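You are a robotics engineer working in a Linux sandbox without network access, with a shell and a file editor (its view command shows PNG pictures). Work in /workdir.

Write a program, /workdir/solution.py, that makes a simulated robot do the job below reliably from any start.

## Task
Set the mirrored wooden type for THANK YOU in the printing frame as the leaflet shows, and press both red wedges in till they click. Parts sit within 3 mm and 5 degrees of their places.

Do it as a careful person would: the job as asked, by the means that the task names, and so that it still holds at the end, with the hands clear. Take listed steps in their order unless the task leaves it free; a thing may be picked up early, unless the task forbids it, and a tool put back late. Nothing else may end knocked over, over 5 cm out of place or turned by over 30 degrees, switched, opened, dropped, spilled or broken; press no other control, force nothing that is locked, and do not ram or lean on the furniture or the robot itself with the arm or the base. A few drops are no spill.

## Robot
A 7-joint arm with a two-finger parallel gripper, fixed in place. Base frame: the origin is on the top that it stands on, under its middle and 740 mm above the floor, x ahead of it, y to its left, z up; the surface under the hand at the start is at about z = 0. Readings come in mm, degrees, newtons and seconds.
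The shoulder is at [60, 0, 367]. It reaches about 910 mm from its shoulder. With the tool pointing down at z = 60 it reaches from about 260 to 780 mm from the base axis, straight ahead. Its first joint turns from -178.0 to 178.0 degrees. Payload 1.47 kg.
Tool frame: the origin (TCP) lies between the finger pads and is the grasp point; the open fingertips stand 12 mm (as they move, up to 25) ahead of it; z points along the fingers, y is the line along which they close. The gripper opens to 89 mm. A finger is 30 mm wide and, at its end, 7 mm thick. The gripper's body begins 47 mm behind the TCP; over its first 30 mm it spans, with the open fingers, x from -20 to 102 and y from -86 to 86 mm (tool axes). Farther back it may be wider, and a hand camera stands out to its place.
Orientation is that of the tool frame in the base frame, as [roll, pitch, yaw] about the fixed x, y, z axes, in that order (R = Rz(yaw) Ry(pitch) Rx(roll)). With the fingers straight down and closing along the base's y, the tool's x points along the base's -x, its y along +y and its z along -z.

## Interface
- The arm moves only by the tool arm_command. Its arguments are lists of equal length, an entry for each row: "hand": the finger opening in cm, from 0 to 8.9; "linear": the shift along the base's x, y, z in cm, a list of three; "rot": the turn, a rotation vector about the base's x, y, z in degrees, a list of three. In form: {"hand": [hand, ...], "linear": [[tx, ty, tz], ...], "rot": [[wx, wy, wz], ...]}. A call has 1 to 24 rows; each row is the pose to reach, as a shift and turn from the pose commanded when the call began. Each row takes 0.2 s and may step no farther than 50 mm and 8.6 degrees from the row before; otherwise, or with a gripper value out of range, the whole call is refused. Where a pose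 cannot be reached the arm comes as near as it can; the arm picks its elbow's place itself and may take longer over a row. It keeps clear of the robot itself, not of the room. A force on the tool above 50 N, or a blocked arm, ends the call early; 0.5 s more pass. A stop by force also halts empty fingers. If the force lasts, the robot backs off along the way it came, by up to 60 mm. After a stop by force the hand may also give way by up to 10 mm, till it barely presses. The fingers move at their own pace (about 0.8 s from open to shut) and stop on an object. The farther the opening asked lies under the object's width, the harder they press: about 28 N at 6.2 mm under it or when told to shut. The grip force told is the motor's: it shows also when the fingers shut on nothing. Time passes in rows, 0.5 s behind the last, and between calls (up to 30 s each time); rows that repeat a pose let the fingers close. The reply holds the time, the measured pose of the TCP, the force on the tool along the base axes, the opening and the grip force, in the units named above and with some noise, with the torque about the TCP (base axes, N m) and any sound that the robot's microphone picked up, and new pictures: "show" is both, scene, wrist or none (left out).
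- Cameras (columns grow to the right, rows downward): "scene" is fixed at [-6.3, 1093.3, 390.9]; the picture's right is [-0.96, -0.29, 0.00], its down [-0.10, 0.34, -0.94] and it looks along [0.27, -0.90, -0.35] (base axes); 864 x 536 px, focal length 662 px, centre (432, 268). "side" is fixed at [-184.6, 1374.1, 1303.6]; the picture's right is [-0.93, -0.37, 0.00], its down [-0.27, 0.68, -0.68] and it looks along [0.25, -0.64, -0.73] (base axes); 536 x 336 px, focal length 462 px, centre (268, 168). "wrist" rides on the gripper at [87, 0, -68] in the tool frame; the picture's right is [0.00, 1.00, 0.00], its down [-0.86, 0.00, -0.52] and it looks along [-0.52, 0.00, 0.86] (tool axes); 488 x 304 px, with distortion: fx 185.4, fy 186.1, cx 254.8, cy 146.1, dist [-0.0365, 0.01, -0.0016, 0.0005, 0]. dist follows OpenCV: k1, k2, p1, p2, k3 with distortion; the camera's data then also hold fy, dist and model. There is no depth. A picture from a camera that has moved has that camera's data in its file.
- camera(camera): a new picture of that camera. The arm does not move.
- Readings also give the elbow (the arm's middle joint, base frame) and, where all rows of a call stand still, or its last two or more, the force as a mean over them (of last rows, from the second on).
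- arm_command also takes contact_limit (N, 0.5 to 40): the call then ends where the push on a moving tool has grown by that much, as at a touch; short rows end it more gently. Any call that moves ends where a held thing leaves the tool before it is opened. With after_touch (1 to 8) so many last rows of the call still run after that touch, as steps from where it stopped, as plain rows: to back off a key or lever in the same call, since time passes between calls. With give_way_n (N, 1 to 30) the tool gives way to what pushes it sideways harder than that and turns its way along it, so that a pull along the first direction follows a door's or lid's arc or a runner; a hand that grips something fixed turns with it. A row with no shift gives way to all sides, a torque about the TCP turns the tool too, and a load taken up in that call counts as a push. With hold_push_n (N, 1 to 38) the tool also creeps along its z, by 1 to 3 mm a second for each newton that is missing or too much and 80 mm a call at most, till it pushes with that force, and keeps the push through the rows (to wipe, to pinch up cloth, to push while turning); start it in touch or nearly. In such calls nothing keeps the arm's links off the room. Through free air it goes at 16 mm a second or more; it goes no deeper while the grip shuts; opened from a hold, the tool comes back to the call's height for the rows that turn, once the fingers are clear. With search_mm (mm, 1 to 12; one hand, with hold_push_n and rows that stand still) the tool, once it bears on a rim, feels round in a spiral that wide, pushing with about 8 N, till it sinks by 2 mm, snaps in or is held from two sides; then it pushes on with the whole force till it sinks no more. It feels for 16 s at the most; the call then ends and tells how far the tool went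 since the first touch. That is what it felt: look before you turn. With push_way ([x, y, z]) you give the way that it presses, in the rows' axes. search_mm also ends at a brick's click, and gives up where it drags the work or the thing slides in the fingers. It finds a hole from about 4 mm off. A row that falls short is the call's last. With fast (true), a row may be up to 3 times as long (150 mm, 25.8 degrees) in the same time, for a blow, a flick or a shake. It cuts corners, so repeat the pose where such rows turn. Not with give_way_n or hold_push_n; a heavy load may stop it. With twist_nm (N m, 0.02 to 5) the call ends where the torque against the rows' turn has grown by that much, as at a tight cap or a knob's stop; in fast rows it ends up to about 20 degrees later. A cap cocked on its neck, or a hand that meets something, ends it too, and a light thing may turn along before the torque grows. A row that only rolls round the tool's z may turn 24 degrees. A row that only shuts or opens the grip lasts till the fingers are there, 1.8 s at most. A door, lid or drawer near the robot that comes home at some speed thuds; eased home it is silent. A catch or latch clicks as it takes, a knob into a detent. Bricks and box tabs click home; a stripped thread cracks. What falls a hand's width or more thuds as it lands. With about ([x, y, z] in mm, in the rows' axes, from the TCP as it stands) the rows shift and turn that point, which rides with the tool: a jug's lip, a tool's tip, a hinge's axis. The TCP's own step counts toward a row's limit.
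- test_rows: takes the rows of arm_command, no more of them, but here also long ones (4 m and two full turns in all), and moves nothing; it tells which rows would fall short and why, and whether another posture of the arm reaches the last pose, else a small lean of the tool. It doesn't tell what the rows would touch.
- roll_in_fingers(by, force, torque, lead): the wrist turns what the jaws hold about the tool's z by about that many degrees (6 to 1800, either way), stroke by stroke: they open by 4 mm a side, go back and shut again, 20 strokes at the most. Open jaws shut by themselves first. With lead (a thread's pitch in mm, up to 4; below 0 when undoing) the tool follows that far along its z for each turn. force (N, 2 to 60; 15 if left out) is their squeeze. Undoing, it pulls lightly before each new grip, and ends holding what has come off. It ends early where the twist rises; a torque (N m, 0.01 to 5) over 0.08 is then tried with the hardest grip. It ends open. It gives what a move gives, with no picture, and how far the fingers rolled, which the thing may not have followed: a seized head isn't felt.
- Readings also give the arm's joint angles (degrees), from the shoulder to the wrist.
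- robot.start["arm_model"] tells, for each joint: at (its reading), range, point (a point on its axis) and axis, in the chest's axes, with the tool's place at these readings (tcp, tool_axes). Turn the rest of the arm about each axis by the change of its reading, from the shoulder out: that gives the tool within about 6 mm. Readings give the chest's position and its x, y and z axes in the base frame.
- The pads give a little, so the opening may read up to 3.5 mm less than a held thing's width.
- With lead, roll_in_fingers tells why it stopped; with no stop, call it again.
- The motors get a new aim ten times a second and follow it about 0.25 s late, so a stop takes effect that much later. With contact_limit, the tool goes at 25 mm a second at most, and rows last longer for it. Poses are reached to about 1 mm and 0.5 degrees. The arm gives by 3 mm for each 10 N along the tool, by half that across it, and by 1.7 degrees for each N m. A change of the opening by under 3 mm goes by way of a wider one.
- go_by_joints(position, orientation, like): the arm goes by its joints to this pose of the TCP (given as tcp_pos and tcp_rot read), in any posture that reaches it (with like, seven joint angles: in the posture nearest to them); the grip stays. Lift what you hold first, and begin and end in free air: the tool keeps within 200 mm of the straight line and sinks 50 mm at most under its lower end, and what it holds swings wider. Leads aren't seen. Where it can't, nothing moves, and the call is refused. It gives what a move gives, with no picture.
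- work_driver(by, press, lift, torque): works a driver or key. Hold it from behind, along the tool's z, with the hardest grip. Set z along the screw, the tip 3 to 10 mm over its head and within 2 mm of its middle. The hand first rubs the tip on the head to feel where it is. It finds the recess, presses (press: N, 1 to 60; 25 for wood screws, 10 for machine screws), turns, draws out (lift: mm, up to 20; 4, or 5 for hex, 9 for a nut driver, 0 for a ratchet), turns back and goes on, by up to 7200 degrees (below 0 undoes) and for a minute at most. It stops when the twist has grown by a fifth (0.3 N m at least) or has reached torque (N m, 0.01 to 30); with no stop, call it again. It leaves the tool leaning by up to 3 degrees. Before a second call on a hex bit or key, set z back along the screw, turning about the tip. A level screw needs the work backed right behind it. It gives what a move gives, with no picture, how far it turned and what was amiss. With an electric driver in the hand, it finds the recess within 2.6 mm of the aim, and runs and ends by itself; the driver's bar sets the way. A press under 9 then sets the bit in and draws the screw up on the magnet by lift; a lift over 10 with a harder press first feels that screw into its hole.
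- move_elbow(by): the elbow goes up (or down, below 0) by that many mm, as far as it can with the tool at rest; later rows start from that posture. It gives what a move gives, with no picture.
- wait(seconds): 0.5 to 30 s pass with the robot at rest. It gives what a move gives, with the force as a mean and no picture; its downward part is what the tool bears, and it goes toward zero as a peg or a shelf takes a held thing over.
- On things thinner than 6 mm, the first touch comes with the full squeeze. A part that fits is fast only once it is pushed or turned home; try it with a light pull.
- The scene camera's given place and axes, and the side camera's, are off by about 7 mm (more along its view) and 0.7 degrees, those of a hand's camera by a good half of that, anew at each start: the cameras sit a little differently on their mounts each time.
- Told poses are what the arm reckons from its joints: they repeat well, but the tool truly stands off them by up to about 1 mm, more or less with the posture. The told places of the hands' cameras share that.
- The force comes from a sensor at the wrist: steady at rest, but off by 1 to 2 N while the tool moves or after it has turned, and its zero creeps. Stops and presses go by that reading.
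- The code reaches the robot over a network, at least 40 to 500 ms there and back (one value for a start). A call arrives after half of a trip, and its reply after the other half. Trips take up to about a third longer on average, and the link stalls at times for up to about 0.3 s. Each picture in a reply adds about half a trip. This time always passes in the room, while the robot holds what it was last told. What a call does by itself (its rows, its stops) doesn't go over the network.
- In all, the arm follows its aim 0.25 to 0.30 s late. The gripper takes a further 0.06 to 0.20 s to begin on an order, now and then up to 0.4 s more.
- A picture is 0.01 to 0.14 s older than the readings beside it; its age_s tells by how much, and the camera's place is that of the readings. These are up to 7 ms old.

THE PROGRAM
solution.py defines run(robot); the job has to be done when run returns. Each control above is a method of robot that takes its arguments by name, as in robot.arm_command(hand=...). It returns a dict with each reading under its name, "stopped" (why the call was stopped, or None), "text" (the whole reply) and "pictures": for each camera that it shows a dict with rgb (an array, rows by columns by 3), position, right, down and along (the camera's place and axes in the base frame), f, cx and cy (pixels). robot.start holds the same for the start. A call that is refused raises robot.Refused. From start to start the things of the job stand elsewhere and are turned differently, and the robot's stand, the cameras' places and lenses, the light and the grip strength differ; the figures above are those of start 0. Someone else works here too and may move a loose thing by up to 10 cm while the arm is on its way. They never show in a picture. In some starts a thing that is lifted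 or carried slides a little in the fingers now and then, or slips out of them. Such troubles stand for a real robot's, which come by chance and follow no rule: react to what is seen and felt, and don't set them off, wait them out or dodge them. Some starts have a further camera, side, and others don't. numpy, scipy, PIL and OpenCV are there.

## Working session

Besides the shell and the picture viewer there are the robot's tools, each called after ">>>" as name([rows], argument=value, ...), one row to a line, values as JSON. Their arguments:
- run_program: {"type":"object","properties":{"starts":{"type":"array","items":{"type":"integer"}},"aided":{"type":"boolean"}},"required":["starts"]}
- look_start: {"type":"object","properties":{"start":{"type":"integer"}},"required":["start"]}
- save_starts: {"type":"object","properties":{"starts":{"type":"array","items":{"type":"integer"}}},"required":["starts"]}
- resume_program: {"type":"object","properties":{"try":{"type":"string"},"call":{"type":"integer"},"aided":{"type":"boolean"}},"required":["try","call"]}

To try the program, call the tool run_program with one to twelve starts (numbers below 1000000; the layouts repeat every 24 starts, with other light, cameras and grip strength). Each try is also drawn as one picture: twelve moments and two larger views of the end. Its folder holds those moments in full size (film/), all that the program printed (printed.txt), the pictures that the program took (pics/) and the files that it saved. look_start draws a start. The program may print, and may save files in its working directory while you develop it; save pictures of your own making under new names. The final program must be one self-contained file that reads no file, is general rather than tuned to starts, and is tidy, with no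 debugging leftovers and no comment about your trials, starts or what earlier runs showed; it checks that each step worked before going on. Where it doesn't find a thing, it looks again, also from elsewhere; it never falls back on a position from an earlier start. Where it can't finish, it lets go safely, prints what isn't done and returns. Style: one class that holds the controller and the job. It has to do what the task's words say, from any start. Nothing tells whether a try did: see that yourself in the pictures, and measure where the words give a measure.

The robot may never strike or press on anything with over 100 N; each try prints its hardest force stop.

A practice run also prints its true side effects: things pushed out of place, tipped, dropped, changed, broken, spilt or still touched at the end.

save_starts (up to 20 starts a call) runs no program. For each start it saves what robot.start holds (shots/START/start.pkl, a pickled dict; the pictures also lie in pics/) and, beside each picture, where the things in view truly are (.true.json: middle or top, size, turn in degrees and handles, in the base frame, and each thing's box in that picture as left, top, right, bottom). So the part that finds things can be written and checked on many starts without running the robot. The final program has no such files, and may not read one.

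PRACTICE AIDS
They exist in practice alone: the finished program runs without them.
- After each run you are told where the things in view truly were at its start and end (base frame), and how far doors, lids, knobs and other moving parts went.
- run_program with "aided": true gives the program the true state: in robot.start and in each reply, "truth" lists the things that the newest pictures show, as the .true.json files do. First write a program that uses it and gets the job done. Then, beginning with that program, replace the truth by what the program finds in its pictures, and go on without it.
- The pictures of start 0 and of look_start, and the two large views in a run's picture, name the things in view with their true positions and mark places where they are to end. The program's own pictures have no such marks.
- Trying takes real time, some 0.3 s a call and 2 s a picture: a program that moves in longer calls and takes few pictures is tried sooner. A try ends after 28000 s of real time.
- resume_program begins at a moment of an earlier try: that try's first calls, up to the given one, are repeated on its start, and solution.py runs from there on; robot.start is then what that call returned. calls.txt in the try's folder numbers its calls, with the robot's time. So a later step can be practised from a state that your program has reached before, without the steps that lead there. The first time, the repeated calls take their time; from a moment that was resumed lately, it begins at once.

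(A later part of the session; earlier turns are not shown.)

```bash
cd /workdir && cat src/head.py src/job.py
```

```text
"""Sets the mirrored type for THANK YOU in the printing frame and locks both rows.

Lengths are in mm, angles in degrees, and poses are 4 x 4 matrices in the robot's base frame.
A piece's own axes start in the middle of its foot: z is up and y points to the top of its
letter. The frame's x runs along the rows, away from the red bar, and its y to the top row.
"""
from contextlib import suppress
from functools import lru_cache
from itertools import islice, product
from types import SimpleNamespace as Record

import cv2
import numpy as np
from numpy.linalg import inv, norm
from scipy.optimize import least_squares
from scipy.spatial.transform import Rotation

# The leaflet's rows, each from the closed end of the frame on. D is the diamond block.
ROWS = ((33.5, "THANK"), (-33.5, "YOUD"))
WEDGE = "wedge"

# The frame and its pieces.
FRAME_X, FRAME_Y, WALL_TOP, FLOOR, ROW_END = 104.7, 68.0, 18.0, 8.0, 90.6
FRAME_BOX = ((-FRAME_X, -FRAME_Y, 0.0), (FRAME_X, FRAME_Y, WALL_TOP))
RED_BAR = (FRAME_BOX[0], (-ROW_END, FRAME_Y, WALL_TOP))
FRAME_PARTS = [RED_BAR, ((ROW_END, -FRAME_Y, 0.0), FRAME_BOX[1]), (FRAME_BOX[0], (FRAME_X, FRAME_Y, FLOOR)),
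               *(((-FRAME_X, near, 0.0), (FRAME_X, far, WALL_TOP))
                 for near, far in ((-FRAME_Y, -54), (-13, 13), (54, FRAME_Y)))]
SIZE = {kind: np.array([width, 40.0, 23.0]) for kind, width in
        dict(T=30, H=33, A=34, N=35, K=32, Y=34, O=36, U=31, D=64, E=29, L=28).items()}
SIZE[WEDGE] = np.array([16.0, 39.0, 21.0])
SHOULDER_Z = 21.0  # the wooden face on which a letter stands
WEDGE_PROFILE = [(-4.5, 0), (4.5, 0), (8, 11.5), (8, 21), (-8, 21), (-8, 11.5)]
SYMMETRIC = ("H", "N", "O", "D", WEDGE)

# Outlines of the raised faces as seen from above: counterclockwise, holes clockwise.
GLYPHS = {
    "T": [[(-3.25, -17.5), (3.25, -17.5), (3.25, 11), (12.5, 11), (12.5, 17.5), (-12.5, 17.5),
           (-12.5, 11), (-3.25, 11)]],
    "H": [[(-14, -17.5), (-7.5, -17.5), (-7.5, -3.25), (7.5, -3.25), (7.5, -17.5), (14, -17.5),
           (14, 17.5), (7.5, 17.5), (7.5, 3.25), (-7.5, 3.25), (-7.5, 17.5), (-14, 17.5)]],
    "A": [[(-14.5, -17.5), (-8.6, -17.5), (-5.9, -10), (5.9, -10), (8.6, -17.5), (14.5, -17.5),
           (14.5, -15), (3.7, 17.5), (-3.7, 17.5), (-14.5, -15)],
          [(-3.6, -3.5), (0, 6.5), (3.6, -3.5)]],
    "N": [[(-15, -17.5), (-8.9, -17.5), (8.5, 4.6), (8.5, -17.5), (15, -17.5), (15, 17.5),
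           (8.9, 17.5), (-8.5, -4.6), (-8.5, 17.5), (-15, 17.5)]],
    "K": [[(13.5, 17.5), (7, 17.5), (7, 4.6), (-6.6, 17.5), (-13.5, 17.5), (-13.5, 15.2), (2.3, 0),
           (-13.5, -15.2), (-13.5, -17.5), (-6.6, -17.5), (7, -4.6), (7, -17.5), (13.5, -17.5)]],
    "Y": [[(-3.25, -17.5), (3.25, -17.5), (3.25, -1.3), (14.5, 14.3), (14.5, 17.5), (8.8, 17.5),
           (0, 5.3), (-8.8, 17.5), (-14.5, 17.5), (-14.5, 14.3), (-3.25, -1.3)]],
    "O": [[(-8.5, -17.5), (8.5, -17.5), (15.5, -10.5), (15.5, 10.5), (8.5, 17.5), (-8.5, 17.5),
           (-15.5, 10.5), (-15.5, -10.5)],
          [(-6, -11), (-9, -8), (-9, 8), (-6, 11), (6, 11), (9, 8), (9, -8), (6, -11)]],
    "U": [[(-13, 17.5), (-13, -11), (-6.8, -17.5), (6.8, -17.5), (13, -11), (13, 17.5), (6.5, 17.5),
           (6.5, -8.5), (4, -11), (-4, -11), (-6.5, -8.5), (-6.5, 17.5)]],
    "D": [[(12, 0), (0, 17), (-12, 0), (0, -17)], [(28, 0), (21, 10), (14, 0), (21, -10)],
          [(-14, 0), (-21, 10), (-28, 0), (-21, -10)]],
    "E": [[(-12, -17.5), (12, -17.5), (12, 17.5), (-12, 17.5), (-12, 11), (5.5, 11), (5.5, 3.25),
           (-8.3, 3.25), (-8.3, -3.25), (5.5, -3.25), (5.5, -11), (-12, -11)]],
    "L": [[(-11.5, -17.5), (11.5, -17.5), (11.5, 17.5), (5, 17.5), (5, -11), (-11.5, -11)]],
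}

# The leaflet's stand, from the middle of the sheet's lower edge. Behind it comes the wall.
SHEET_HALF, SHEET_LENGTH, SHEET_LEAN = 210.0, 300.0, 28.0
SHEET_BOX = ((-SHEET_HALF - 8, -8, 0), (SHEET_HALF + 8, 150, SHEET_LENGTH + 15))
WALL_BOX = ((-2000, 180, 0), (2000, 2000, 2000))
CLOSE = 270.0        # a piece seen from nearer than this is known well enough to be grasped
WORK_RADIUS = 560.0  # how far from the frame pieces are looked for

# What the table shows of the frame and of the sheet: colour, x from and to, y from and to, weight.
FRAME_STENCIL = [("red", -106, -89, -64, 64, 1.5), ("forme", -84, 100, -62, 62, 1.0),
                 ("cloth", -100, 100, 80, 100, 0.4), ("cloth", -100, 100, -100, -80, 0.4),
                 ("cloth", 117, 137, -64, 64, 0.4), ("cloth", -137, -117, -64, 64, 0.4)]
SHEET_STENCIL = [("paper", -205, 205, 0, 20, 1.5), ("cloth", -205, 205, -20, 0, 1.5),
                 ("cloth", -270, -212, -15, 10, 0.6), ("cloth", 212, 270, -15, 10, 0.6)]
CLOTH_RGB = np.array([135.0, 156.0, 130.0])
CELL = 4.0
MAP_X, MAP_Y = np.arange(-400, 1100, CELL), np.arange(-1000, 1100, CELL)

# The robot: boxes are (low corner, high corner).
SHOULDER = np.array([60.0, 0.0, 367.0])
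PLATE = ((-135, -132, 62), (136, 217, 101))
COLUMN = ((0, -60, 101), (120, 60, 420))
HAND_BOXES = [((-22, -50, -70), (28, 50, -47)), ((-36, -52, -150), (38, 52, -70)),
              ((-57, -20, -118), (-30, 20, -70)), ((74, -14, -100), (112, 14, -60)),
              ((38, -8, -135), (80, 8, -85)), ((-42, -42, -290), (42, 42, -150))]
CAMERA_AT, CAMERA_AXIS = np.array([87.0, 0.0, -68.0]), np.array([-0.52, 0.0, 0.86])
MOUNT_PLAY = (5, 5, 10, 0.8, 0.8, 0.8)  # of the hand camera, along and about its axes
WRIST_BACK, WRIST_ASIDE, ARM_LENGTH, ARM_FOLDED, TWIST_LIMIT = 246.6, 76.0, 642.0, 145.0, 165.0
OPENINGS, TIP_LEADS = (0, 20, 34, 40, 46, 55, 65, 89), (24.4, 25.4, 24.8, 24.2, 23.5, 22, 20.2, 12.3)
WIDE_OPEN = 88.0
TIP_HEIGHT = 12.0  # of the fingertips over a held piece's foot: they stay above the frame's walls
LIFT = 45.0        # of a carried piece's foot over the table
HOVER = 55.0       # of the hand over a grasp, while it looks
# Ways for the hand, lowest first: its least height, and its least and greatest distance from the base.
ROUTES = ((0, 320, 680), (0, 240, 560), (100, 320, 680), (100, 240, 560), (170, 320, 560), (340, 320, 560))


def pose(position=(0, 0, 0), turn=(0, 0, 0)):
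    """The pose with this position and rotation vector."""
    matrix = np.eye(4)
    matrix[:3, :3] = cv2.Rodrigues(np.radians(np.array(turn, float)))[0]
    matrix[:3, 3] = position
    return matrix


def flat(x, y, z=0.0, yaw=0.0):
    """An upright pose."""
    return pose((x, y, z), (0, 0, yaw))


def downward(x, y, z, yaw):
    """A tool pose with the fingers straight down and the camera on the side that yaw names."""
    return flat(x, y, z, yaw) @ np.diag([1.0, -1.0, -1.0, 1.0])


def apply(matrix, points):
    return np.asarray(points, float) @ matrix[:3, :3].T + matrix[:3, 3]


def turn_of(matrix):
    return Rotation.from_matrix(matrix[:3, :3]).as_rotvec(degrees=True)


def raised(matrix, height):
    return pose((0, 0, height)) @ matrix


def backed(tool, distance):
    """A tool pose moved upward, square to the line along which the fingers close."""
    way = (0, 0, 1) - tool[:3, 1] * tool[2, 1]
    return pose(distance * way / norm(way)) @ tool


def apart(first, second):
    """The distance and the angle between two poses."""
    return norm(first[:3, 3] - second[:3, 3]), norm(turn_of(inv(first) @ second))


def yaw_of(matrix):
    return np.degrees(np.arctan2(matrix[1, 0] - matrix[0, 1], matrix[0, 0] + matrix[1, 1]))


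def tilt_of(matrix):
    return np.degrees(np.arccos(np.clip(matrix[2, 2], -1, 1)))


def wrap(angle, period=360.0):
    return (angle + period / 2) % period - period / 2


def corners(box):
    return np.array(list(product(*zip(*box))), float)


def skin(box, spacing):
    """Points spread over the surface of a box."""
    axes = [np.linspace(a, b, int(np.ceil((b - a) / spacing)) + 1) for a, b in zip(*box)]
    points = np.stack(np.meshgrid(*axes), -1).reshape(-1, 3)
    return points[(np.isclose(points, box[0]) | np.isclose(points, box[1])).any(1)]


def box_of(kind):
    x, y, z = SIZE[kind]
    return (-x / 2, -y / 2, 0.0), (x / 2, y / 2, z)


def box_distance(points, where, box):
    """Signed distance of points from a box that stands at the pose where."""
    low, high = np.asarray(box, float)
    out = np.abs(apply(inv(where), points) - (low + high) / 2) - (high - low) / 2
    return norm(np.maximum(out, 0), axis=-1) + np.minimum(out.max(-1), 0)


def solid_of(kind):
    if kind == WEDGE:
        return np.array([(x, y, z) for x, z in WEDGE_PROFILE for y in (-19.5, 19.5)], float)
    return corners(box_of(kind))


@lru_cache(maxsize=None)
def surface_of(kind):
    """The middles of small cells on a piece's faces, from the piece's centre, and their normals."""
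    cells = []
    for axis, sign in product(range(3), (1, -1)):
        ticks = [[sign / 2] if other == axis else (np.arange(count) + 0.5) / count - 0.5
                 for other, count in enumerate(np.round(SIZE[kind] / 3.5))]
        cells += [(SIZE[kind] * cell, sign * np.eye(3)[axis]) for cell in product(*ticks)]
    points, normals = np.moveaxis(np.array(cells), 1, 0)
    middle = SIZE[kind][2] / 2
    if kind == WEDGE:
        half, height = np.transpose(WEDGE_PROFILE[1:4])
        points[:, 0] *= np.interp(points[:, 2] + middle, height, half / half[-1])
    else:
        points[:, 2] = np.minimum(points[:, 2], SHOULDER_Z + normals[:, 2] - middle)
    return points, normals


def centre_of(piece):
    return apply(piece.pose, (0, 0, SIZE[piece.kind][2] / 2))


def polar(point):
    """Distance and bearing of a point from the arm's first axis."""
    x, y = np.subtract(point[:2], SHOULDER[:2])
    return np.hypot(x, y), np.degrees(np.arctan2(y, x))


def from_polar(radius, bearing, z):
    return apply(flat(*SHOULDER[:2], 0, bearing), (radius, 0, z))


def twist_of(tool):
    """The last joint's angle for a tool pose, with the elbow upright."""
    return wrap(polar(tool[:3, 3])[1] - yaw_of(tool @ downward(0, 0, 0, 0)))


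def in_reach(tool):
    wrist = apply(tool, (0, 0, -WRIST_BACK))
    inward = SHOULDER - wrist
    inward -= tool[:3, 2] * (inward @ tool[:3, 2])
    wrist += WRIST_ASIDE * inward / norm(inward)
    return (norm(wrist - SHOULDER) < ARM_LENGTH and polar(wrist)[0] > ARM_FOLDED
            and abs(twist_of(tool)) < TWIST_LIMIT)


def tip_lead(opening):
    return np.interp(opening, OPENINGS, TIP_LEADS)


def setting_hold(kind, side):
    """The tool's pose on a piece that is being set: across its length, and clear of the piece before it."""
    width, length, _ = SIZE[kind]
    return downward(min(0, width / 2 - 18), 0, TIP_HEIGHT + tip_lead(length), side)


def finger_boxes(opening):
    """Fingertip, finger and linkage of both sides, in the tool's frame."""
    inner, tip = opening / 2, tip_lead(opening)
    one = [((-15, inner, tip - 16), (15, inner + 7.5, tip)),
           ((-15, inner, tip - 45), (15, inner + 13, tip - 16)),
           ((-18, inner + 3, tip - 62), (18, inner + 24, tip - 42)),
           ((-18, inner + 15, -90), (18, 55 + 0.35 * opening, tip - 58))]
    return one + [((a[0], -b[1], a[2]), (b[0], -a[1], b[2])) for a, b in one]


@lru_cache(maxsize=None)
def hand_skin(opening):
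    return np.concatenate([skin(box, 8) for box in finger_boxes(opening)[::4]]
                          + [skin(box, 18) for box in finger_boxes(opening) + HAND_BOXES])


class Setback(Exception):
    """A step did not work."""


class Typesetter:
    """Finds the frame and the pieces, and sets them in the leaflet's order."""

    def __init__(self, robot):
        self.robot = robot
        self.shapes, self.templates = self.make_shapes(), self.make_templates()
        self.mount, self.tint = np.eye(4), CLOTH_RGB
        self.frame = self.sheet = self.wall = self.held = None
        self.astray = None  # the kind of the piece in work, from its pick until it is set or found again
        self.slots = self.make_slots()
        self.loose, self.leads, self.searched, self.views = [], [], [], []
        self.heard, self.knocks, self.stuck = "", 0, False
        self.note(robot.start)
        self.aim, self.opening = self.tool, min(self.width, WIDE_OPEN)

    # ------------------------------------------------------------------ the job

    @staticmethod
    def make_slots():
        """The places in the frame, in the order of the work."""
        letters, wedges = [], []
        for y, kinds in ROWS:
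            edge = ROW_END
            for kind in kinds:
                letters.append((kind, edge - SIZE[kind][0] / 2, y))
                edge -= SIZE[kind][0]
            wedges.append((WEDGE, (edge - ROW_END) / 2, y))
        return [Record(kind=kind, x=x, y=y, short=0, filled=False) for kind, x, y in letters + wedges]

    def seat(self, slot):
        """Where a slot's piece is to stand for now: short of its place, if the next one is to push it home."""
        return self.frame @ flat(slot.x - slot.short, slot.y, FLOOR)

    def run(self):
        letters, wedges = self.slots[:-2], self.slots[-2:]
        try:
            self.survey()
            for again in (False, True, True):
                for slot in letters:
                    if not slot.filled:
                        self.astray = slot.kind if again else None
                        self.fill(slot)
                if self.check_forme(letters):
                    break
            else:
                raise Setback("the rows are not as the leaflet shows")
            for slot in wedges:
                self.fill(slot)
            if not self.check_forme(self.slots):
                raise Setback("a piece has left its place")
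            print("THANK YOU is set and both wedges have clicked.")
        except Exception as trouble:
            debug(traceback.format_exc())
            missing = ", ".join(slot.kind for slot in self.slots if not slot.filled)
            print(f"Not done: {trouble}. Still to set: {missing or 'nothing'}.")
        self.withdraw()

    def fill(self, slot):
        """Brings a piece into its slot, by way of the table where it has to be taken up anew."""
        troubles, slot.short = [], self.shortfall(slot)
        for _ in range(16):
            try:
                if self.astray:
                    self.recover()
                plan = self.fetch(slot)
                if plan.put is None:
                    return self.insert(slot)
                self.put_down(plan.put)
            except (Setback, self.robot.Refused) as trouble:
                print(f"{slot.kind}: {trouble}.")
                troubles.append(str(trouble))
                if self.knocks > 2 or troubles.count(str(trouble)) > 4:
                    break
        raise Setback(f"{slot.kind} could not be set")

    def fetch(self, slot):
        """Looks at the piece for a slot from just above it, and picks it up."""
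        for attempt in range(7):
            piece = self.locate(slot.kind)
            if attempt == 0:
                self.straighten_arm()
            plan = self.plan_setting(piece, slot) or self.plan_staging(piece, slot)
            if plan is None:
                self.forget(piece)
< truncated lines 341-475 >
..., 20)))
        self.take_stock(self.look())

    def check_slot(self, slot, view):
        """Whether a slot holds its piece; if this picture leaves a doubt, others are taken."""
        for twist in (None, -70, 70):
            if twist is not None:
                view = self.look_at(self.seat(slot)[:3, 3], 180, twist)
            if view is not None and self.follow_frame(view, (slot.kind, self.seat(slot))):
                if self.sits_right(view, slot):
                    return True
        return False

    def check_forme(self, slots):
        """Looks at the pieces in these slots once more; tells whether all sit right."""
        view = self.look_at(self.frame[:3, 3], 200)
        for slot in slots:
            slot.filled = self.check_slot(slot, view)
        return all(slot.filled for slot in slots)

    def withdraw(self):
        """Lets go of what is held, on the table, and takes the hand away."""
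        try:
            if self.held is not None:
                self.recover()
            self.move(raised(self.aim, max(200 - self.aim[2, 3], 0)))
        except (Setback, self.robot.Refused) as trouble:
            print(f"The hand could not be taken away: {trouble}.")

    # ------------------------------------------------------------------ knowing where things are

    def survey(self):
        """Finds the frame and the leaflet, and looks at the frame from all sides."""
        views = [self.read_picture(picture, name == "wrist")
                 for name, picture in self.robot.start["pictures"].items()]
        x, y, _ = self.tool[:3, 3]
        for twist in (90, 0, -90, -150, 150, 0):
            sheet, sheet_score = self.find_on_table(views, SHEET_STENCIL, 0)
            frame, score = self.find_on_table(views, FRAME_STENCIL, 15)
            debug('survey', frame[:2, 3], yaw_of(frame), score, sheet[:2, 3], yaw_of(sheet), sheet_score)
            if score > 0.33 and sheet_score > 0.4:
                self.place_furniture(frame, sheet)
                if self.calibrate(views):
                    return
            self.move(raised(self.aim, max(380 - self.aim[2, 3], 0)))
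            self.move(downward(x, y, 380, polar((x, y))[1] - twist))
            views.append(self.look())
        raise Setback("the printing frame and its leaflet were not found")

    def place_furniture(self, frame, sheet):
        self.frame, self.sheet = frame, sheet
        self.wall = flat(*sheet[:3, 3], yaw_of(sheet) + np.clip(wrap(yaw_of(frame) - yaw_of(sheet)), -8, 8))

    def calibrate(self, views):
        """Measures how the hand camera sits on its mount, then the frame and the pieces round it."""
        side = np.sign(twist_of(self.aim)) or 1
        stations = ((130, 330, 30), (50, 230, -30), (0, 200, 30), (-40, 320, -30), (-120, 250, 30))
        close = [self.look_at(apply(self.frame, (along, 0, 0)), distance, side * twist)
                 for twist, distance, along in stations]
        close, self.mount = [view for view in close if view is not None], np.eye(4)
        if len(close) < 3:
            return False
        views += close
        frame, _ = self.find_on_table(close, FRAME_STENCIL, 15, self.frame)
        frame, _ = self.fit(close, "frame", frame, (20, 20, 0, 0, 0, 3), (12, 6))
        frame, share = self.fit(close, "frame", frame, (20, 20, 0, 0, 0, 3, *MOUNT_PLAY), (8, 5, 3, 1.5, 1.5))
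        for view in views:
            view.hidden = self.hand_mask(view)
        debug('calibrated', frame[:2, 3], yaw_of(frame), share, self.mount[:3, 3], turn_of(self.mount))
        if share < 0.5:
            return False
        sheet, _ = self.find_on_table(views, SHEET_STENCIL, 0, self.sheet)
        sheet, share = self.fit(close, "sheet", sheet, (15, 15, 0, 0, 0, 3), (12, 6, 3, 1.5))
        debug('sheet', sheet[:2, 3], yaw_of(sheet), share)
        self.place_furniture(frame, sheet)
        for view in views:
            self.take_stock(view)
        return True

    def locate(self, kind):
        """The best known loose piece of a kind; looks round for it if none is known."""
        around = [apply(self.frame @ flat(0, 0, 0, yaw), (320, 0, 0)) for yaw in range(0, 360, 36)]
        around = [self.frame[:3, 3]] + [point for point in around if self.in_work_area(point)]
        doubtful = [centre_of(piece) for piece in self.loose if piece.range >= CLOSE]
        asked = False
        for _ in range(40):
            known = [piece for piece in self.loose if piece.kind == kind]
            if known and self.astray != WEDGE:
                return max(known, key=lambda piece: piece.examined + piece.match
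                           - apart(piece.pose, self.tool)[0] / 2000)
            if not self.leads and not asked:
                asked = True
                self.take_stock(self.look("scene"))
            points = self.leads or doubtful or around
            if not points:
                break
            point = points.pop(np.argmin([2 * norm(point - self.tool[:3, 3]) + norm(point - self.frame[:3, 3])
                                          for point in points]))
            debug('search', kind, point, len(self.leads), len(doubtful), len(around))
            view = self.look_at(point, 320 if points is around else 220)
            self.searched.append(point)
            if view is not None:
                self.take_stock(view)
                for stray in self.strays(view, kind == WEDGE):
                    if self.astray and not self.has_found(kind) and norm(stray[:2] - point[:2]) < 60:
                        self.examine(kind, stray)
        self.astray = kind
        raise Setback("the piece was not found")

    def has_found(self, kind):
        return kind != WEDGE and any(piece.kind == kind and piece.range < CLOSE for piece in self.loose)

    def examine(self, kind, point):
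        """Looks at an unknown thing from four sides, to see if it is this piece and how it lies."""
        views = []
        for twist in np.array([135, 45, -45, -135]) * (np.sign(twist_of(self.aim)) or 1):
            view = self.look_at(point, 240, twist, np.array([-0.7, 0.0, 0.7]))
            if view is not None:
                views.append(view)
                self.take_stock(view)
                if self.has_found(kind):
                    return
        if len(views) > 1:
            where, quality = self.find_pose(kind, views, point)
            debug('examined', kind, point, 'views', len(self.views), len(views), '->', apply(where, (0, 0, SIZE[kind][2] / 2)), 'up', where[2, :3] * 100, 'yaw', yaw_of(where), 'q', quality, keep(self, kind, views, point))
            if quality > 0.45:
                if tilt_of(where) < 7 and abs(where[2, 3]) < 3:
                    where = flat(*where[:2, 3], 0, yaw_of(where))
                self.loose.append(Record(kind=kind, pose=where, match=quality, range=0.0, examined=True))
                self.astray = None

    def strike_off(self, pieces):
        self.loose = [old for old in self.loose if not any(old is piece for piece in pieces)]

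    def forget(self, piece):
        """Makes a known piece a mere lead again."""
        self.strike_off([piece])
        self.leads.append(centre_of(piece))
        if piece.examined:
            self.astray = piece.kind

    def in_work_area(self, point):
        return (norm(point - self.frame[:3, 3]) < WORK_RADIUS and polar(point)[0] < 920
                and all(box_distance(point + (0, 0, 70), where, box) > 0 for where, box in
                        ((np.eye(4), PLATE), (self.sheet_face(), SHEET_BOX), (self.wall, WALL_BOX))))

    def look(self, camera="wrist"):
        reply = self.robot.camera(camera=camera)
        view = self.read_picture(reply["pictures"][camera], camera == "wrist")
        if view.on_hand:
            self.views.append(view)
        return view

    def look_at(self, point, distance, twist=None, sight=CAMERA_AXIS):
        """A picture of a place on the table, with about this twist of the wrist; None if there is no way."""
        self.straighten_arm()
        twist = twist_of(self.aim) if twist is None else twist
        twists = sorted(range(-150, 151, 30), key=lambda other: abs(other - twist))
        for lean, further, turn in product((0, 30), (0, 80), [twist] + twists):
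            tool = flat(0, 0, 0, polar(point)[1]) @ pose(turn=(0, -lean, 0)) @ downward(0, 0, 0, -turn)
            tool[:3, 3] = (*point[:2], 0) - apply(tool, CAMERA_AT + (distance + further) * sight)
            if in_reach(tool) and self.clearance(tool, WIDE_OPEN) > 15:
                self.travel(tool, WIDE_OPEN)
                return self.look()
        return None

    def set_pieces(self):
        return [(slot.kind, self.seat(slot)) for slot in self.slots if slot.filled]

    def loose_pieces(self):
        return [(piece.kind, piece.pose) for piece in self.loose]

    def take_stock(self, view):
        """Brings the loose pieces, and the leads to unknown ones, up to date with a picture."""
        if view.on_hand:
            for piece in [piece for piece in self.loose if self.is_gone(view, piece)]:
                self.forget(piece)
            ignore = (self.off_table_mask(view) | self.without(view, self.set_pieces()).hidden
                      | self.cover(view, [apply(self.frame, corners(FRAME_BOX))], 1))
            # One picture doesn't tell whether a wedge that has been handled still stands upright.
            wedges = self.find_wedges(view, ignore) if self.astray != WEDGE else []
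            for piece in self.find_letters(view, ignore) + wedges:
                piece.range, piece.examined = apart(piece.pose, self.camera(view))[0], False
                rivals = [old for old in self.loose if norm(centre_of(old) - centre_of(piece)) < 22]
                if self.in_work_area(centre_of(piece)) and all(
                        piece.range < max(old.range, CLOSE) and not old.examined for old in rivals):
                    self.strike_off(rivals)
                    self.loose.append(piece)
                    piece.view = view  # debug(
        leads = self.leads + [point for point in self.strays(view, False) + self.strays(view, True)
                              if all(norm(point[:2] - old[:2]) > 40 for old in self.searched)]
        known, self.leads = [centre_of(piece) for piece in self.loose], []
        for point in reversed(leads):
            if all(norm(point[:2] - other[:2]) > 25 for other in known + self.leads):
                self.leads.append(point)
        debug('  stock', ' '.join(f'{p.kind[0]}({p.pose[0,3]:.0f},{p.pose[1,3]:.0f},{p.match:.2f})' for p in self.loose if getattr(p, 'view', 0) is view), len(self.loose), 'leads', [tuple(int(a) for a in p[:2]) for p in self.leads])

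    def known_mask(self, view, red):
        """The pixels of the known things that are red, or else of those that are wooden."""
        solids = [apply(where, solid_of(kind)) for kind, where in self.set_pieces() + self.loose_pieces()
                  if (kind == WEDGE) == red]
        return self.cover(view, solids + [apply(self.frame, corners(RED_BAR))] * red, 2)

    def strays(self, view, red):
        """Places where a picture shows something red, or else wooden, that is not known."""
        frame = self.cover(view, [apply(self.frame, corners(FRAME_BOX))], 1 if view.on_hand else 12)
        ignore = self.off_table_mask(view) | self.known_mask(view, red) | frame * (not view.on_hand)
        beside = ~(ignore | frame | self.known_mask(view, not red))
        found = []
        for point, patch in self.blobs(view, view.colour["red" if red else "wood"] & ~ignore, 12):
            ring = cv2.dilate(patch.astype(np.uint8), np.ones((15, 15), np.uint8)).astype(bool) & ~patch & beside
            if self.in_work_area(point) and (
                    (patch & frame).any() or (view.colour["cloth"] & ring).sum() > 0.5 * ring.sum()):
                found.append(point)
        return found

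    def share_of(self, view, colour, points):
        return self.sample(view.colour[colour], self.project(view, points)[None]).mean()

    def is_gone(self, view, piece):
        core = 0.6 * surface_of(piece.kind)[0] @ piece.pose[:3, :3].T + centre_of(piece)
        return self.share_of(view, "cloth", core) > 0.65

    def follow_frame(self, view, *others):
        """Measures the frame anew, past its pieces and these others; tells whether it has stayed."""
        bare = self.without(view, self.set_pieces() + self.loose_pieces() + list(others))
        frame, share = self.fit([bare], "frame", self.frame, (2, 2, 0.7, 0, 0, 1))
        debug('  frame', (inv(self.frame) @ frame)[:3, 3], yaw_of(inv(self.frame) @ frame), share)
        if share > 0.5:
            self.frame = flat(*frame[:2, 3], 0, yaw_of(frame))
            return True
        self.move(raised(self.aim, max(220 - self.aim[2, 3], 0)))
        views = [self.look(), self.look("scene")]
        frame, _ = self.find_on_table(views, FRAME_STENCIL, 15)
        frame, share = self.fit(views[:1], "frame", frame, (20, 20, 0, 0, 0, 3), (12, 6, 3, 1.5))
        if share < 0.5:
            raise Setback("the frame is not where it was")
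        self.frame = frame
        return False

    def follow_grip(self, view):
        """Measures how the held piece sits between the fingers."""
        kind, expected = self.held.kind, view.tool @ self.held.grip
        best, best_score = None, 0.0
        slides = product((0, -4, 4), (0, -4, -8, 4), (0, -10, 10, -20, 20))
        for x, z, pitch in sorted(slides, key=lambda slide: norm(slide * np.array([1, 1, 0.4]))):
            guess = expected @ pose((x, 0, z + TIP_HEIGHT), (0, pitch, 0)) @ pose((0, 0, -TIP_HEIGHT))
            where, share = self.fit([view], kind, guess, (3, 1, 3, 0, 6, 1), (3, 2, 1.5))
            # Of poses that fit alike, the one that has slid least is the likeliest.
            score = share - 0.02 * apart(where, expected)[0]
            if score > best_score and apart(where, guess)[0] < 5:
                best, best_score = where, score
            if best_score > 0.68:
                break
        if best is not None: debug('  grip', (inv(expected) @ best)[:3, 3], turn_of(inv(expected) @ best), best_score, (x, z, pitch))
        if best_score < 0.35:
            raise Setback("the piece has slid in the fingers")
        self.held.grip = inv(view.tool) @ best

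    def sits_right(self, view, slot):
        seat = self.seat(slot)
        if slot.kind == WEDGE:
            top = apply(seat, skin(box_of(WEDGE), 6) * (0.7, 0.7, 0) + (0, 0, SIZE[WEDGE][2]))
            debug('  sits', slot.kind, self.share_of(view, "red", top))
            return self.share_of(view, "red", top) > 0.7
        where, _ = self.fit([view], slot.kind, seat, (3, 3, 0, 0, 0, 4), (4, 2, 1.5))
        distance, angle = apart(seat, where)
        debug('  sits', slot.kind, (inv(seat) @ where)[:2, 3], angle, self.likeness(view, slot.kind, where))
        return self.likeness(view, slot.kind, where) > 0.75 and distance < 3 + slot.short / 10 and angle < 4
```

```bash
cd /workdir && sed -n 68,225p src/job.py
```

```text
                self.put_down(plan.put)
            except (Setback, self.robot.Refused) as trouble:
                print(f"{slot.kind}: {trouble}.")
                troubles.append(str(trouble))
                if self.knocks > 2 or troubles.count(str(trouble)) > 4:
                    break
        raise Setback(f"{slot.kind} could not be set")

    def fetch(self, slot):
        """Looks at the piece for a slot from just above it, and picks it up."""
        for attempt in range(7):
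            piece = self.locate(slot.kind)
            if attempt == 0:
                self.straighten_arm()
            plan = self.plan_setting(piece, slot) or self.plan_staging(piece, slot)
            if plan is None:
                self.forget(piece)
                raise Setback("no grasp reaches the piece")
            distance, angle = apart(self.tool, backed(plan.pick, HOVER))
            if piece.range >= CLOSE or attempt < 3 and (distance > 20 or angle > 25):
                self.travel(backed(plan.pick, HOVER), plan.opening)
                self.take_stock(self.look())
                if piece.range >= CLOSE and any(piece is other for other in self.loose):
                    self.forget(piece)
            elif piece.kind == WEDGE and piece.match < 0.85 and not piece.examined:
                # It may have been knocked over.
                self.forget(piece)
                self.astray = WEDGE
            else:
                self.pick_up(plan)
                return plan
        raise Setback("the piece is not where it was seen")

    def pick_up(self, plan):
        piece = plan.piece
        debug('pick', piece.kind, centre_of(piece), yaw_of(piece.pose), 'tilt', tilt_of(piece.pose), piece.match, 'open', plan.opening, 'twist', twist_of(plan.pick), 'z', plan.pick[:3, 2] * 100, 'stage', plan.put is not None and plan.up)
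        self.strike_off([piece])
        self.astray = piece.kind
        self.travel(backed(plan.pick, 30), plan.opening)
        if self.feel(plan.pick, limit=6, step=3):
            raise Setback("a finger met something on the way down")
        self.set_fingers(plan.width - 10)
        if not -4.5 < self.width - plan.width < (2.5 if plan.put is None else 20):
            raise Setback("the fingers did not close on the piece")
        grip = plan.grip.copy()
        grip[[0, 2], 3] = (inv(self.tool) @ plan.pick @ plan.grip)[[0, 2], 3]
        self.held = Record(kind=piece.kind, grip=grip, width=min(self.width, plan.width), origin=plan.pick)
        self.move(raised(self.aim, max(LIFT - apply(piece.pose, solid_of(piece.kind))[:, 2].min(), 20)))

    def holding(self, where):
        """The tool pose that puts the held piece at this pose."""
        return where @ inv(self.held.grip)

    def insert(self, slot):
        """Lowers the held piece into its row, pushes it home, lets go and checks it."""
        row = [other for other in self.slots if other.y == slot.y]
        gap = max(other.short for other in row) - slot.short
        for further, aside in ((0, 0), (0, 0), (0, 1.2), (0, -1.2), (5, 0), (-3, 0), (0, 2.4), (0, -2.4), (9, 0)):
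            back = 0.3 * further if slot.kind == WEDGE else gap + 4 + further
            above = self.holding(self.seat(slot) @ pose((-back, 0, LIFT - FLOOR)))
            # A wedge is looked at from where the red bar is not behind it.
            self.travel(above @ pose((-22 * (slot.kind == WEDGE), 0, 0)))
            view = self.look()
            self.follow_grip(view)
            if not self.follow_frame(view, (slot.kind, view.tool @ self.held.grip)):
                continue
            seat = self.seat(slot)
            debug('  seat room', self.clearance(self.holding(seat), self.held.width + 2), 'aside', aside)
            # A piece that sits high in the fingers is let go just above the floor of its row.
            rest = next((up + 0.5 for up in (0, 1.5, 3)
                         if self.clearance(raised(self.holding(seat), up), self.held.width + 2) > -0.5), None)
            if rest is None:
                raise Setback("the piece has slid in the fingers")
            entry = self.holding(seat @ pose((-back, aside, 0)))
            self.move(raised(entry, 27))
            self.heard = ""
            self.feel(raised(entry, 4), limit=6, step=2)
            depth = WALL_TOP - (self.tool @ self.held.grip)[2, 3]
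            debug('  depth', depth, self.force)
            if depth > 2.5:
                break
            self.move(raised(self.aim, 25))
        else:
            raise Setback("the piece does not go into its row")
        if slot.kind == WEDGE:
            self.feel(raised(entry, -4), limit=15, step=1)
        else:
            if self.feel(raised(entry, rest), limit=8, step=1.5):
                rest = self.aim[2, 3] - entry[2, 3] + 0.7
            self.feel(self.holding(seat @ pose((1.0, aside, rest))), limit=8, step=1 + gap / 20)
        for other in row:
            other.short = min(other.short, slot.short)
        debug('  home', (inv(seat) @ self.tool @ self.held.grip)[:3, 3], self.force, self.heard)
        self.release()
        if slot.kind == WEDGE and "snap" not in self.heard:
            self.press_wedge(slot)
        self.move(raised(self.aim, HOVER))
        # A wedge that has clicked is locked in its place.
        slot.filled = slot.kind == WEDGE or self.check_slot(slot, self.look())
        if not slot.filled:
            self.leads.append(seat[:3, 3])
            raise Setback("the piece does not sit right")
        self.astray = None

    def press_wedge(self, slot):
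        """Presses a wedge that has not clicked with the shut fingers."""
        top = self.seat(slot) @ downward(-10, 0, SIZE[WEDGE][2] + tip_lead(0), 0)
        top[:3, :3] = self.aim[:3, :3]
        self.move(raised(self.aim, 35))
        self.set_fingers(0)
        self.move(raised(top, 14))
        for limit in (15, 30):
            if "snap" not in self.heard:
                self.feel(raised(top, -10), limit=limit, step=1)
        self.move(raised(self.aim, 10))
        if "snap" not in self.heard:
            raise Setback("the wedge did not click")

    def put_down(self, put):
        """Stands the held piece on the table, from this tool pose."""
        debug('put down', (put @ self.held.grip)[:3, 3], 'twist', twist_of(put), 'z', put[:3, 2] * 100, 'tilt', tilt_of(put @ self.held.grip))
        self.travel(raised(put, LIFT))
        self.move(raised(put, 25))
        self.feel(raised(put, -5), limit=4, step=2)
        debug('  down', self.tool[2, 3] - put[2, 3], self.force)
        self.release(16)
        self.move(raised(self.aim, HOVER))

    def put_aside(self):
        """Stands the held piece on the nearest free spot, on whichever face is lowest, or else where it was."""
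        piece = Record(kind=self.held.kind, pose=self.tool @ self.held.grip)
        up = max(np.r_[np.eye(3), -np.eye(3)], key=lambda axis: piece.pose[2, :3] @ axis)
        put = self.plan_put(Record(piece=piece, pick=self.aim, up=up, grip=self.held.grip, width=self.held.width),
                            self.free_spots(centre_of(piece)))
        self.put_down(self.held.origin if put is None else put)

    def release(self, extra=10):
        self.held = None
        self.set_fingers(min(self.width + extra, WIDE_OPEN))

    def recover(self):
        """Gets the hand empty and up into free air, and looks for the piece in work from there."""
        if self.held is None and self.opening < self.width - 2:
            self.set_fingers(min(self.width + 10, WIDE_OPEN))
        with suppress(Setback):
            self.move(backed(self.aim, max(80 - self.aim[2, 3], 0)))
        if self.stuck:
            self.straighten_arm()
        if self.held is not None:
            self.put_aside()
        self.searched = []
        self.leads.append(apply(self.tool, (0, 0, 20)))
        self.take_stock(self.look())

    def check_slot(self, slot, view):
        """Whether a slot holds its piece; if this picture leaves a doubt, others are taken."""
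        for twist in (None, -70, 70):
            if twist is not None:
```

```bash
cd /workdir && cat src/plan.py src/move.py
```

```text
    # ------------------------------------------------------------------ planning

    def things_on_table(self, but=None):
        """Poses and boxes of the frame's parts and of the pieces, but for one."""
        pieces = self.set_pieces() + [(piece.kind, piece.pose) for piece in self.loose if piece is not but]
        return [(self.frame, box) for box in FRAME_PARTS] + [(where, box_of(kind)) for kind, where in pieces]

    def obstacles(self, but=None):
        """Poses and boxes of all that the hand must keep clear of."""
        things = [(np.eye(4), np.array(PLATE) + [[-4], [4]]), (np.eye(4), COLUMN)]
        if self.frame is not None:
            things += [(self.sheet_face(), SHEET_BOX), (self.wall, WALL_BOX)] + self.things_on_table(but)
        return things

    def clearance(self, tool, opening, load=None, but=None):
        """How near the hand, with any load, comes to anything: 20 at the most."""
        points = hand_skin(round(opening))
        if load is not None:
            points = np.concatenate([points, apply(load.grip, skin(box_of(load.kind), 10))])
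        points = apply(tool, points)
        room, low, high = min(20.0, points[:, 2].min()), points.min(0) - 20, points.max(0) + 20
        for where, box in self.obstacles(but):
            bounds = apply(where, corners(box))
            if (bounds.max(0) > low).all() and (bounds.min(0) < high).all():
                near = points[points[:, 2] < bounds[:, 2].max() + 20]
                room = box_distance(near, where, box).min(initial=room)
        return room

    def best_opening(self, pick, width):
        """The opening that leaves the fingers the most room round a piece, and that room."""
        openings = [min(width + extra, WIDE_OPEN) for extra in (16, 10, 26)]
        rooms = [min(self.clearance(backed(pick, up), opening) for up in (0, 15, HOVER)) for opening in openings]
        best = np.argmax(np.minimum(rooms, 6))
        return openings[best], rooms[best]

    def shortfall(self, slot):
        """How far before its place a piece has to be let go, for the hand to keep off the robot's stand."""
        behind = [other.kind for other in self.slots if other.y == slot.y and other.x < slot.x]
        for short in range(0, int(sum(SIZE[kind][0] for kind in behind[1:])) - 5, 5):
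            tools = [self.frame @ flat(slot.x - short, slot.y, FLOOR) @ setting_hold(slot.kind, side)
                     for side in (180, 0)]
            if any(box_distance(apply(tool, hand_skin(50)), np.eye(4), PLATE).min() > 7 for tool in tools):
                return short
        return 0

    def setting_grasps(self, piece, where, slot):
        """Upright grasps across the length of a piece at this pose that can take it straight to its slot."""
        length, plans = SIZE[piece.kind][1], []
        flips = (0, 180) if piece.kind in SYMMETRIC else (0,)
        for flip, side in product(flips if tilt_of(where) < 5 else (), (180, 0)):
            hold = setting_hold(piece.kind, side)
            pick, put = where @ flat(0, 0, 0, flip) @ hold, self.seat(slot) @ hold
            if in_reach(pick) and in_reach(put) and self.clearance(raised(put, 20), length, but=piece) > 3:
                opening, room = self.best_opening(pick, length)
                turning = abs(twist_of(pick) - twist_of(self.aim)) + abs(twist_of(put) - twist_of(pick))
                strain = max(abs(twist_of(pick)), abs(twist_of(put)), 130) - 130
                if room > 1.2 and self.clearance(pick, length, but=piece) > 0.8:
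                    plans.append(Record(piece=piece, pick=pick, grip=inv(hold), opening=opening, width=length,
                                        put=None, easy=room > 5 and abs(twist_of(pick)) < 135,
                                        cost=turning / 100 + strain / 10 + (side == 0) - min(room, 6)))
        return sorted(plans, key=lambda plan: plan.cost)

    def plan_setting(self, piece, slot):
        plans = self.setting_grasps(piece, piece.pose, slot)
        return next((plan for plan in plans if self.arm_reaches(plan.pick, plan.opening)), None)

    def plan_staging(self, piece, slot):
        """A grasp and a free spot from which the piece is easier to take: upright if that can be done."""
        spots, (x, y, z) = self.free_spots(centre_of(piece)), np.eye(3)
        for ups in [(z,)] + [(x, -x, y, -y), (-z,)] * int(tilt_of(piece.pose) > 20):
            plans = islice(self.any_grasps(piece, ups), 60)
            for plan in islice((plan for plan in plans if self.arm_reaches(plan.pick, plan.opening)), 5):
                plan.put = self.plan_put(plan, spots, slot)
                if plan.put is not None:
                    return plan
        return None

    def any_grasps(self, piece, ups):
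        """Grasps of a piece as it lies that let it be stood with one of these of its axes up."""
        def effort(option):
            axis, _, lean, skew, tip = option
            return abs(lean) + skew ** 2 / 10 + 2.5 * abs(tip) + 30 * (piece.kind == WEDGE and axis == 0)

        centre = centre_of(piece)
        options = product(range(3), (1, -1), range(-35, 61, 5), range(-30, 31, 15), (0, 15, -15))
        for axis, sign, lean, skew, tip in sorted(options, key=effort):
            across = sign * piece.pose[:3, axis]
            if abs(across[2]) > 0.75:
                continue
            side = np.cross(across, (0, 0, -1)) / np.hypot(*across[:2])
            square = pose(centre)
            square[:3, :3] = np.stack([side, across, np.cross(side, across)], 1)
            square = square @ pose(turn=(0, lean, 0)) @ pose((0, 0, -tip_lead(SIZE[piece.kind][axis])))
            amiss = flat(*centre, skew) @ pose(turn=tip * side) @ pose(-centre)
            for up in ups:
                if self.leans_to_stand(piece.kind, inv(square) @ piece.pose, up) and in_reach(amiss @ square):
                    plan = self.fit_fingers(piece, square, amiss, axis, up)
                    if plan is not None:
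                        yield plan

    @staticmethod
    def leans_to_stand(kind, grip, up):
        """The tool's lean at which a held piece stands with this axis up, and its lean for letting go.

        A piece may be let go on an edge from which it is sure to settle. None if the hand can't lean so far.
        """
        x, y, z = grip[:3, :3] @ up
        lean, settling = np.degrees(np.arctan2(x, -z)), 22 if up[2] and kind != WEDGE else 8
        eased = lean - np.clip(lean - np.clip(lean, -20, 45), -settling, settling)
        return (lean, eased) if abs(y) < 0.3 and -31 < eased < 53 else None

    def fit_fingers(self, piece, square, amiss, axis, up):
        """Shifts a grasp until the fingers have room, both now and when the piece is stood down."""
        width, height = SIZE[piece.kind][axis], SIZE[piece.kind][2]
        if self.clearance(backed(amiss @ square, 14), width + 10, but=piece) < -4:
            return None
        points, normals = surface_of(piece.kind)
        face = points[normals[:, axis] > 0] + (0, 0, height / 2)
        for lift, aside in sorted(product((0, 3, 6, 10, 14), (0, 5, -5, 11, -11)), key=norm):
            tool = backed(square, lift) @ pose((aside, 0, 0))
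            pick, grip = amiss @ tool, inv(tool) @ piece.pose
            x, _, z = apply(grip, face).T
            put = self.standing(piece.kind, grip, np.zeros(3), 0, self.leans_to_stand(piece.kind, grip, up)[1])
            if (((np.abs(x) < 15) & (z < tip_lead(width))).mean() > 0.25
                    and apply(put, hand_skin(round(width)))[:, 2].min() > 3.5
                    and self.clearance(pick, width, but=piece) > 1.5 and in_reach(pick)):
                opening, room = self.best_opening(pick, width)
                if room > 2:
                    return Record(piece=piece, pick=pick, grip=grip, opening=opening, width=width, up=up)
        return None

    @staticmethod
    def standing(kind, grip, point, twist, lean):
        """The tool pose, with this twist and lean, at which a held piece touches the table at a point."""
        tool = downward(0, 0, 0, polar(point)[1] - twist) @ pose(turn=(0, lean, 0))
        solid = apply(tool @ grip, solid_of(kind))
        return pose(point - np.r_[solid.mean(0)[:2], solid[:, 2].min()]) @ tool

    def plan_put(self, plan, spots, slot=None):
        """A tool pose that stands a grasped piece on a spot; with a slot, one that helps on the way there."""
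        kind, before, refusals = plan.piece.kind, twist_of(plan.pick), 0
        lean, eased = self.leans_to_stand(kind, plan.grip, plan.up) or (0, 0)
        twists = sorted(range(-150, 151, 15), key=lambda twist: abs(twist - before) + abs(twist * eased) / 25)
        for point, twist in product(spots, twists):
            put = self.standing(kind, plan.grip, point, twist, eased)
            stood = self.standing(kind, plan.grip, point, twist, lean) @ plan.grip
            if (in_reach(put) and self.clearance(put, min(plan.width + 16, WIDE_OPEN), but=plan.piece) > 3
                    and (slot is None or self.is_handy(plan.piece, stood, slot))):
                if self.arm_reaches(put, plan.width):
                    return put
                refusals += 1
                if refusals > 8:
                    break
        return None

    def is_handy(self, piece, where, slot):
        """Whether a piece at this pose can be set, or else be rolled toward or away from the base."""
        if tilt_of(where) < 45:
            return any(plan.easy for plan in self.setting_grasps(piece, where, slot))
        x, y, _ = apply(where, (0, 0, SIZE[piece.kind][2] / 2))
        radius, bearing = polar((x, y))
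        outward = (flat(0, 0, 0, -bearing) @ where)[0, 2 if tilt_of(where) < 135 else 0]
        return abs(outward) > 0.94 and 400 < radius < 570 and all(
            self.clearance(downward(x, y, 45, bearing) @ pose(turn=(0, lean, 0)), 60) > 5 for lean in (-25, 50))

    def free_spots(self, near):
        """Points on the bare table, first those that are near and not across the frame."""
        def way(point):
            over_frame = box_distance(np.linspace(near, point, 12) * (1, 1, 0), self.frame, FRAME_BOX) < 1
            return norm(point - near) + 0.3 * norm(point - self.frame[:3, 3]) + 30 * over_frame.sum()

        bearing = polar(self.frame[:3, 3])[1]
        points = [from_polar(radius, bearing + np.degrees(aside / radius), 0)
                  for radius in range(330, 671, 42) for aside in range(-420, 421, 42)]
        return list(islice(filter(self.is_bare, sorted(points, key=way)), 25))

    def is_bare(self, point):
        """Whether there is room for a piece and the fingers here, as the pictures last showed it."""
        if not self.in_work_area(point) or any(
                box_distance(point + (0, 0, 10), where, box) < 55 for where, box in self.obstacles()):
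            return False
        x, y = np.meshgrid(*[np.linspace(-38, 38, 8)] * 2)
        patch, bare = point + np.stack([x, y, 0 * x], -1), np.zeros(x.shape, bool)
        for view in self.views:
            pixels = self.project(view, patch)
            shown = self.sample(view.hidden, pixels, 1.0) < 0.5
            bare[shown] = self.sample(view.colour["cloth"], pixels)[shown] > 0.5
        return bare.mean() > 0.95

    @staticmethod
    def swing(start, goal, step):
        """Tool poses from start to goal that go round the base and keep the wrist off its stop."""
        (r0, b0), (r1, b1) = polar(start[:3, 3]), polar(goal[:3, 3])
        turn = (b1 - twist_of(goal)) - (b0 - twist_of(start))
        if apart(start, goal)[1] < 10:
            turn = wrap(turn)
        lean = turn_of(flat(0, 0, 0, -turn) @ goal @ inv(start))
        length = norm([r1 - r0, max(r0, r1) * np.radians(b1 - b0), goal[2, 3] - start[2, 3]])
        count = int(np.ceil(max(length / step, (abs(turn) + norm(lean)) / 7.5, 1)))
        path = []
        for share in np.arange(1, count + 1) / count:
            tool = flat(0, 0, 0, turn * share) @ pose(turn=lean * share) @ start
            tool[:3, 3] = from_polar(*(np.array([r0, b0, start[2, 3]]) * (1 - share)
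                                       + np.array([r1, b1, goal[2, 3]]) * share))
            path.append(tool)
        return path

    def route(self, goal, opening):
        """The lowest way to a tool pose that touches nothing, or None. On longer ways the tool is upright."""
        def room(tool):
            return self.clearance(tool, opening, self.held)

        def upright(tool, height, nearest, farthest):
            radius, bearing = polar(tool[:3, 3])
            point = from_polar(np.clip(radius, nearest, farthest), bearing, max(tool[2, 3], height))
            return downward(*point, bearing - twist_of(tool))

        needed = min(8, room(self.aim) - 1, room(goal) - 1)
        distance, angle = apart(self.aim, goal)
        ways = [[]] if distance < 80 and angle < 30 else []
        for back, limits in product((0, 120), ROUTES):
            start, end = self.aim @ pose((0, 0, -back)), goal @ pose((0, 0, -back))
            ways.append([start, upright(start, *limits), upright(end, *limits), end])
        for way in ways:
            stops = [self.aim, *way, goal]
            path = [tool for a, b in zip(stops, stops[1:]) if max(apart(a, b)) > 1e-3
                    for tool in self.swing(a, b, 30 if self.held else 45)] or [goal]
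            if all(room(tool) >= needed for tool in path):
                return path
        return None

    def arm_reaches(self, tool, opening):
        """Asks the robot whether it can follow the way to a tool pose."""
        path = self.route(backed(tool, HOVER), opening)
        if path is None:
            return False
        path = path[::-1][::len(path) // 20 + 1][::-1] + [tool]
        text = self.robot.test_rows(**self.rows(path, opening))["text"]
        if "every row" not in text: debug('  test', tool[:3, 3], twist_of(tool), text[:200])
        return "fall short" not in text

    # ------------------------------------------------------------------ moving

    def note(self, reply):
        """Takes over the readings of a reply."""
        self.tool = pose(reply["tcp_pos"])
        self.tool[:3, :3] = Rotation.from_euler("xyz", reply["tcp_rot"], degrees=True).as_matrix()
        self.width, self.joints = reply["gripper_width"], reply["joint angles"]
        self.force = np.array(reply["force"])  # debug(
        self.heard += str(reply.get("heard", ""))
        self.reply = reply

    def rows(self, path, opening):
        turns = [np.zeros(3)]
        for tool in path:
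            short = turn_of(tool @ inv(self.aim))
            long = short * (1 - 360 / max(norm(short), 1e-6))
            turns.append(long if norm(long - turns[-1]) < norm(short - turns[-1]) else short)
        return dict(hand=[float(opening) / 10] * len(path), rot=np.array(turns[1:]).tolist(),
                    linear=[((tool[:3, 3] - self.aim[:3, 3]) / 10).tolist() for tool in path])

    def follow(self, path, **options):
        """Sends the arm along tool poses; tells whether a touch stopped it."""
        for first in range(0, len(path), 22):
            part, before = path[first:first + 22], self.aim
            reply = self.robot.arm_command(**self.rows(part, self.opening), **options)
            self.note(reply)
            stopped = reply["stopped"] or ("out of reach" if "out of reach" in reply["text"] else "")
            touched = "as much as was asked" in stopped
            self.aim = part[-1]
            if touched:
                way = self.aim[:3, 3] - before[:3, 3]
                self.aim = pose(way * ((self.tool[:3, 3] - self.aim[:3, 3]) @ way) / (way @ way)) @ self.aim
            elif stopped:
                self.aim = self.tool
            if stopped and not touched or 'heard' in reply: debug('  !!', reply['text'].replace('\n', '; '))
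            if self.held is not None and (self.width < self.held.width - 5 or "left the tool" in stopped):
                self.held = None
                self.leads.append((before[:3, 3] + 2 * self.tool[:3, 3]) / 3)
                raise Setback("the piece slipped out of the fingers")
            if stopped and not touched:
                self.stuck = "reach" in stopped
                self.knocks += not self.stuck and "left the tool" not in stopped
                raise Setback(f"the arm was stopped ({stopped})")
            if touched:
                return True
        return False

    def move(self, goal, opening=None):
        """Goes straight to a tool pose, through free air."""
        self.glide(self.swing(self.aim, goal, 25), opening)

    def travel(self, goal, opening=None):
        """Goes to a tool pose round whatever is in the way."""
        path = self.route(goal, self.width if opening is None else opening)
        if path is None:
            raise Setback("there is no free way for the hand")
        self.glide(path, opening)

    def glide(self, path, opening):
        if opening is not None:
            self.opening = opening
        self.follow(path + path[-1:])
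        # In free air the readings tell how far the reckoned aim has drifted from the robot's own.
        error = inv(self.aim) @ self.tool
        self.aim = self.aim @ pose(0.3 * error[:3, 3], 0.3 * turn_of(error))

    def feel(self, goal, limit, step):
        """Goes to a tool pose in short steps; tells whether a touch stopped it."""
        return self.follow(self.swing(self.aim, goal, step), contact_limit=limit)

    def set_fingers(self, opening):
        self.opening = max(opening, 0)
        self.follow([self.aim] * 2)

    def straighten_arm(self):
        """Brings the elbow upright, high over the table, if the arm is stuck or has strayed from that posture."""
        upper_arm, forearm, wrist = self.joints[2::2]
        strayed = max(abs(upper_arm), abs(forearm), abs(wrist - twist_of(self.tool)), abs(wrist) - 130) > 40
        if not (self.stuck or strayed and tilt_of(self.tool) > 168):
            return
        debug('straighten', self.joints)
        radius, bearing = polar(self.frame[:3, 3])
        twist = np.clip(twist_of(self.aim), -140, 140)
        above = downward(*from_polar(np.clip(radius, 380, 520), bearing, 370), bearing - twist)
        with suppress(Setback):
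            self.travel(above)
        with suppress(Setback):
            self.travel(raised(self.aim, max(300 - self.aim[2, 3], 0)))
        if self.tool[2, 3] < 150:
            raise Setback("the hand cannot be lifted")
        with suppress(self.robot.Refused):
            self.note(self.robot.go_by_joints(position=above[:3, 3].tolist(),
                                              orientation=[180.0, 0.0, float(wrap(bearing - twist))],
                                              like=[float(bearing), 0, 0, 120, 0, 60, float(twist)]))
        self.aim, self.stuck = self.tool, False
        debug('   ->', self.joints)
```

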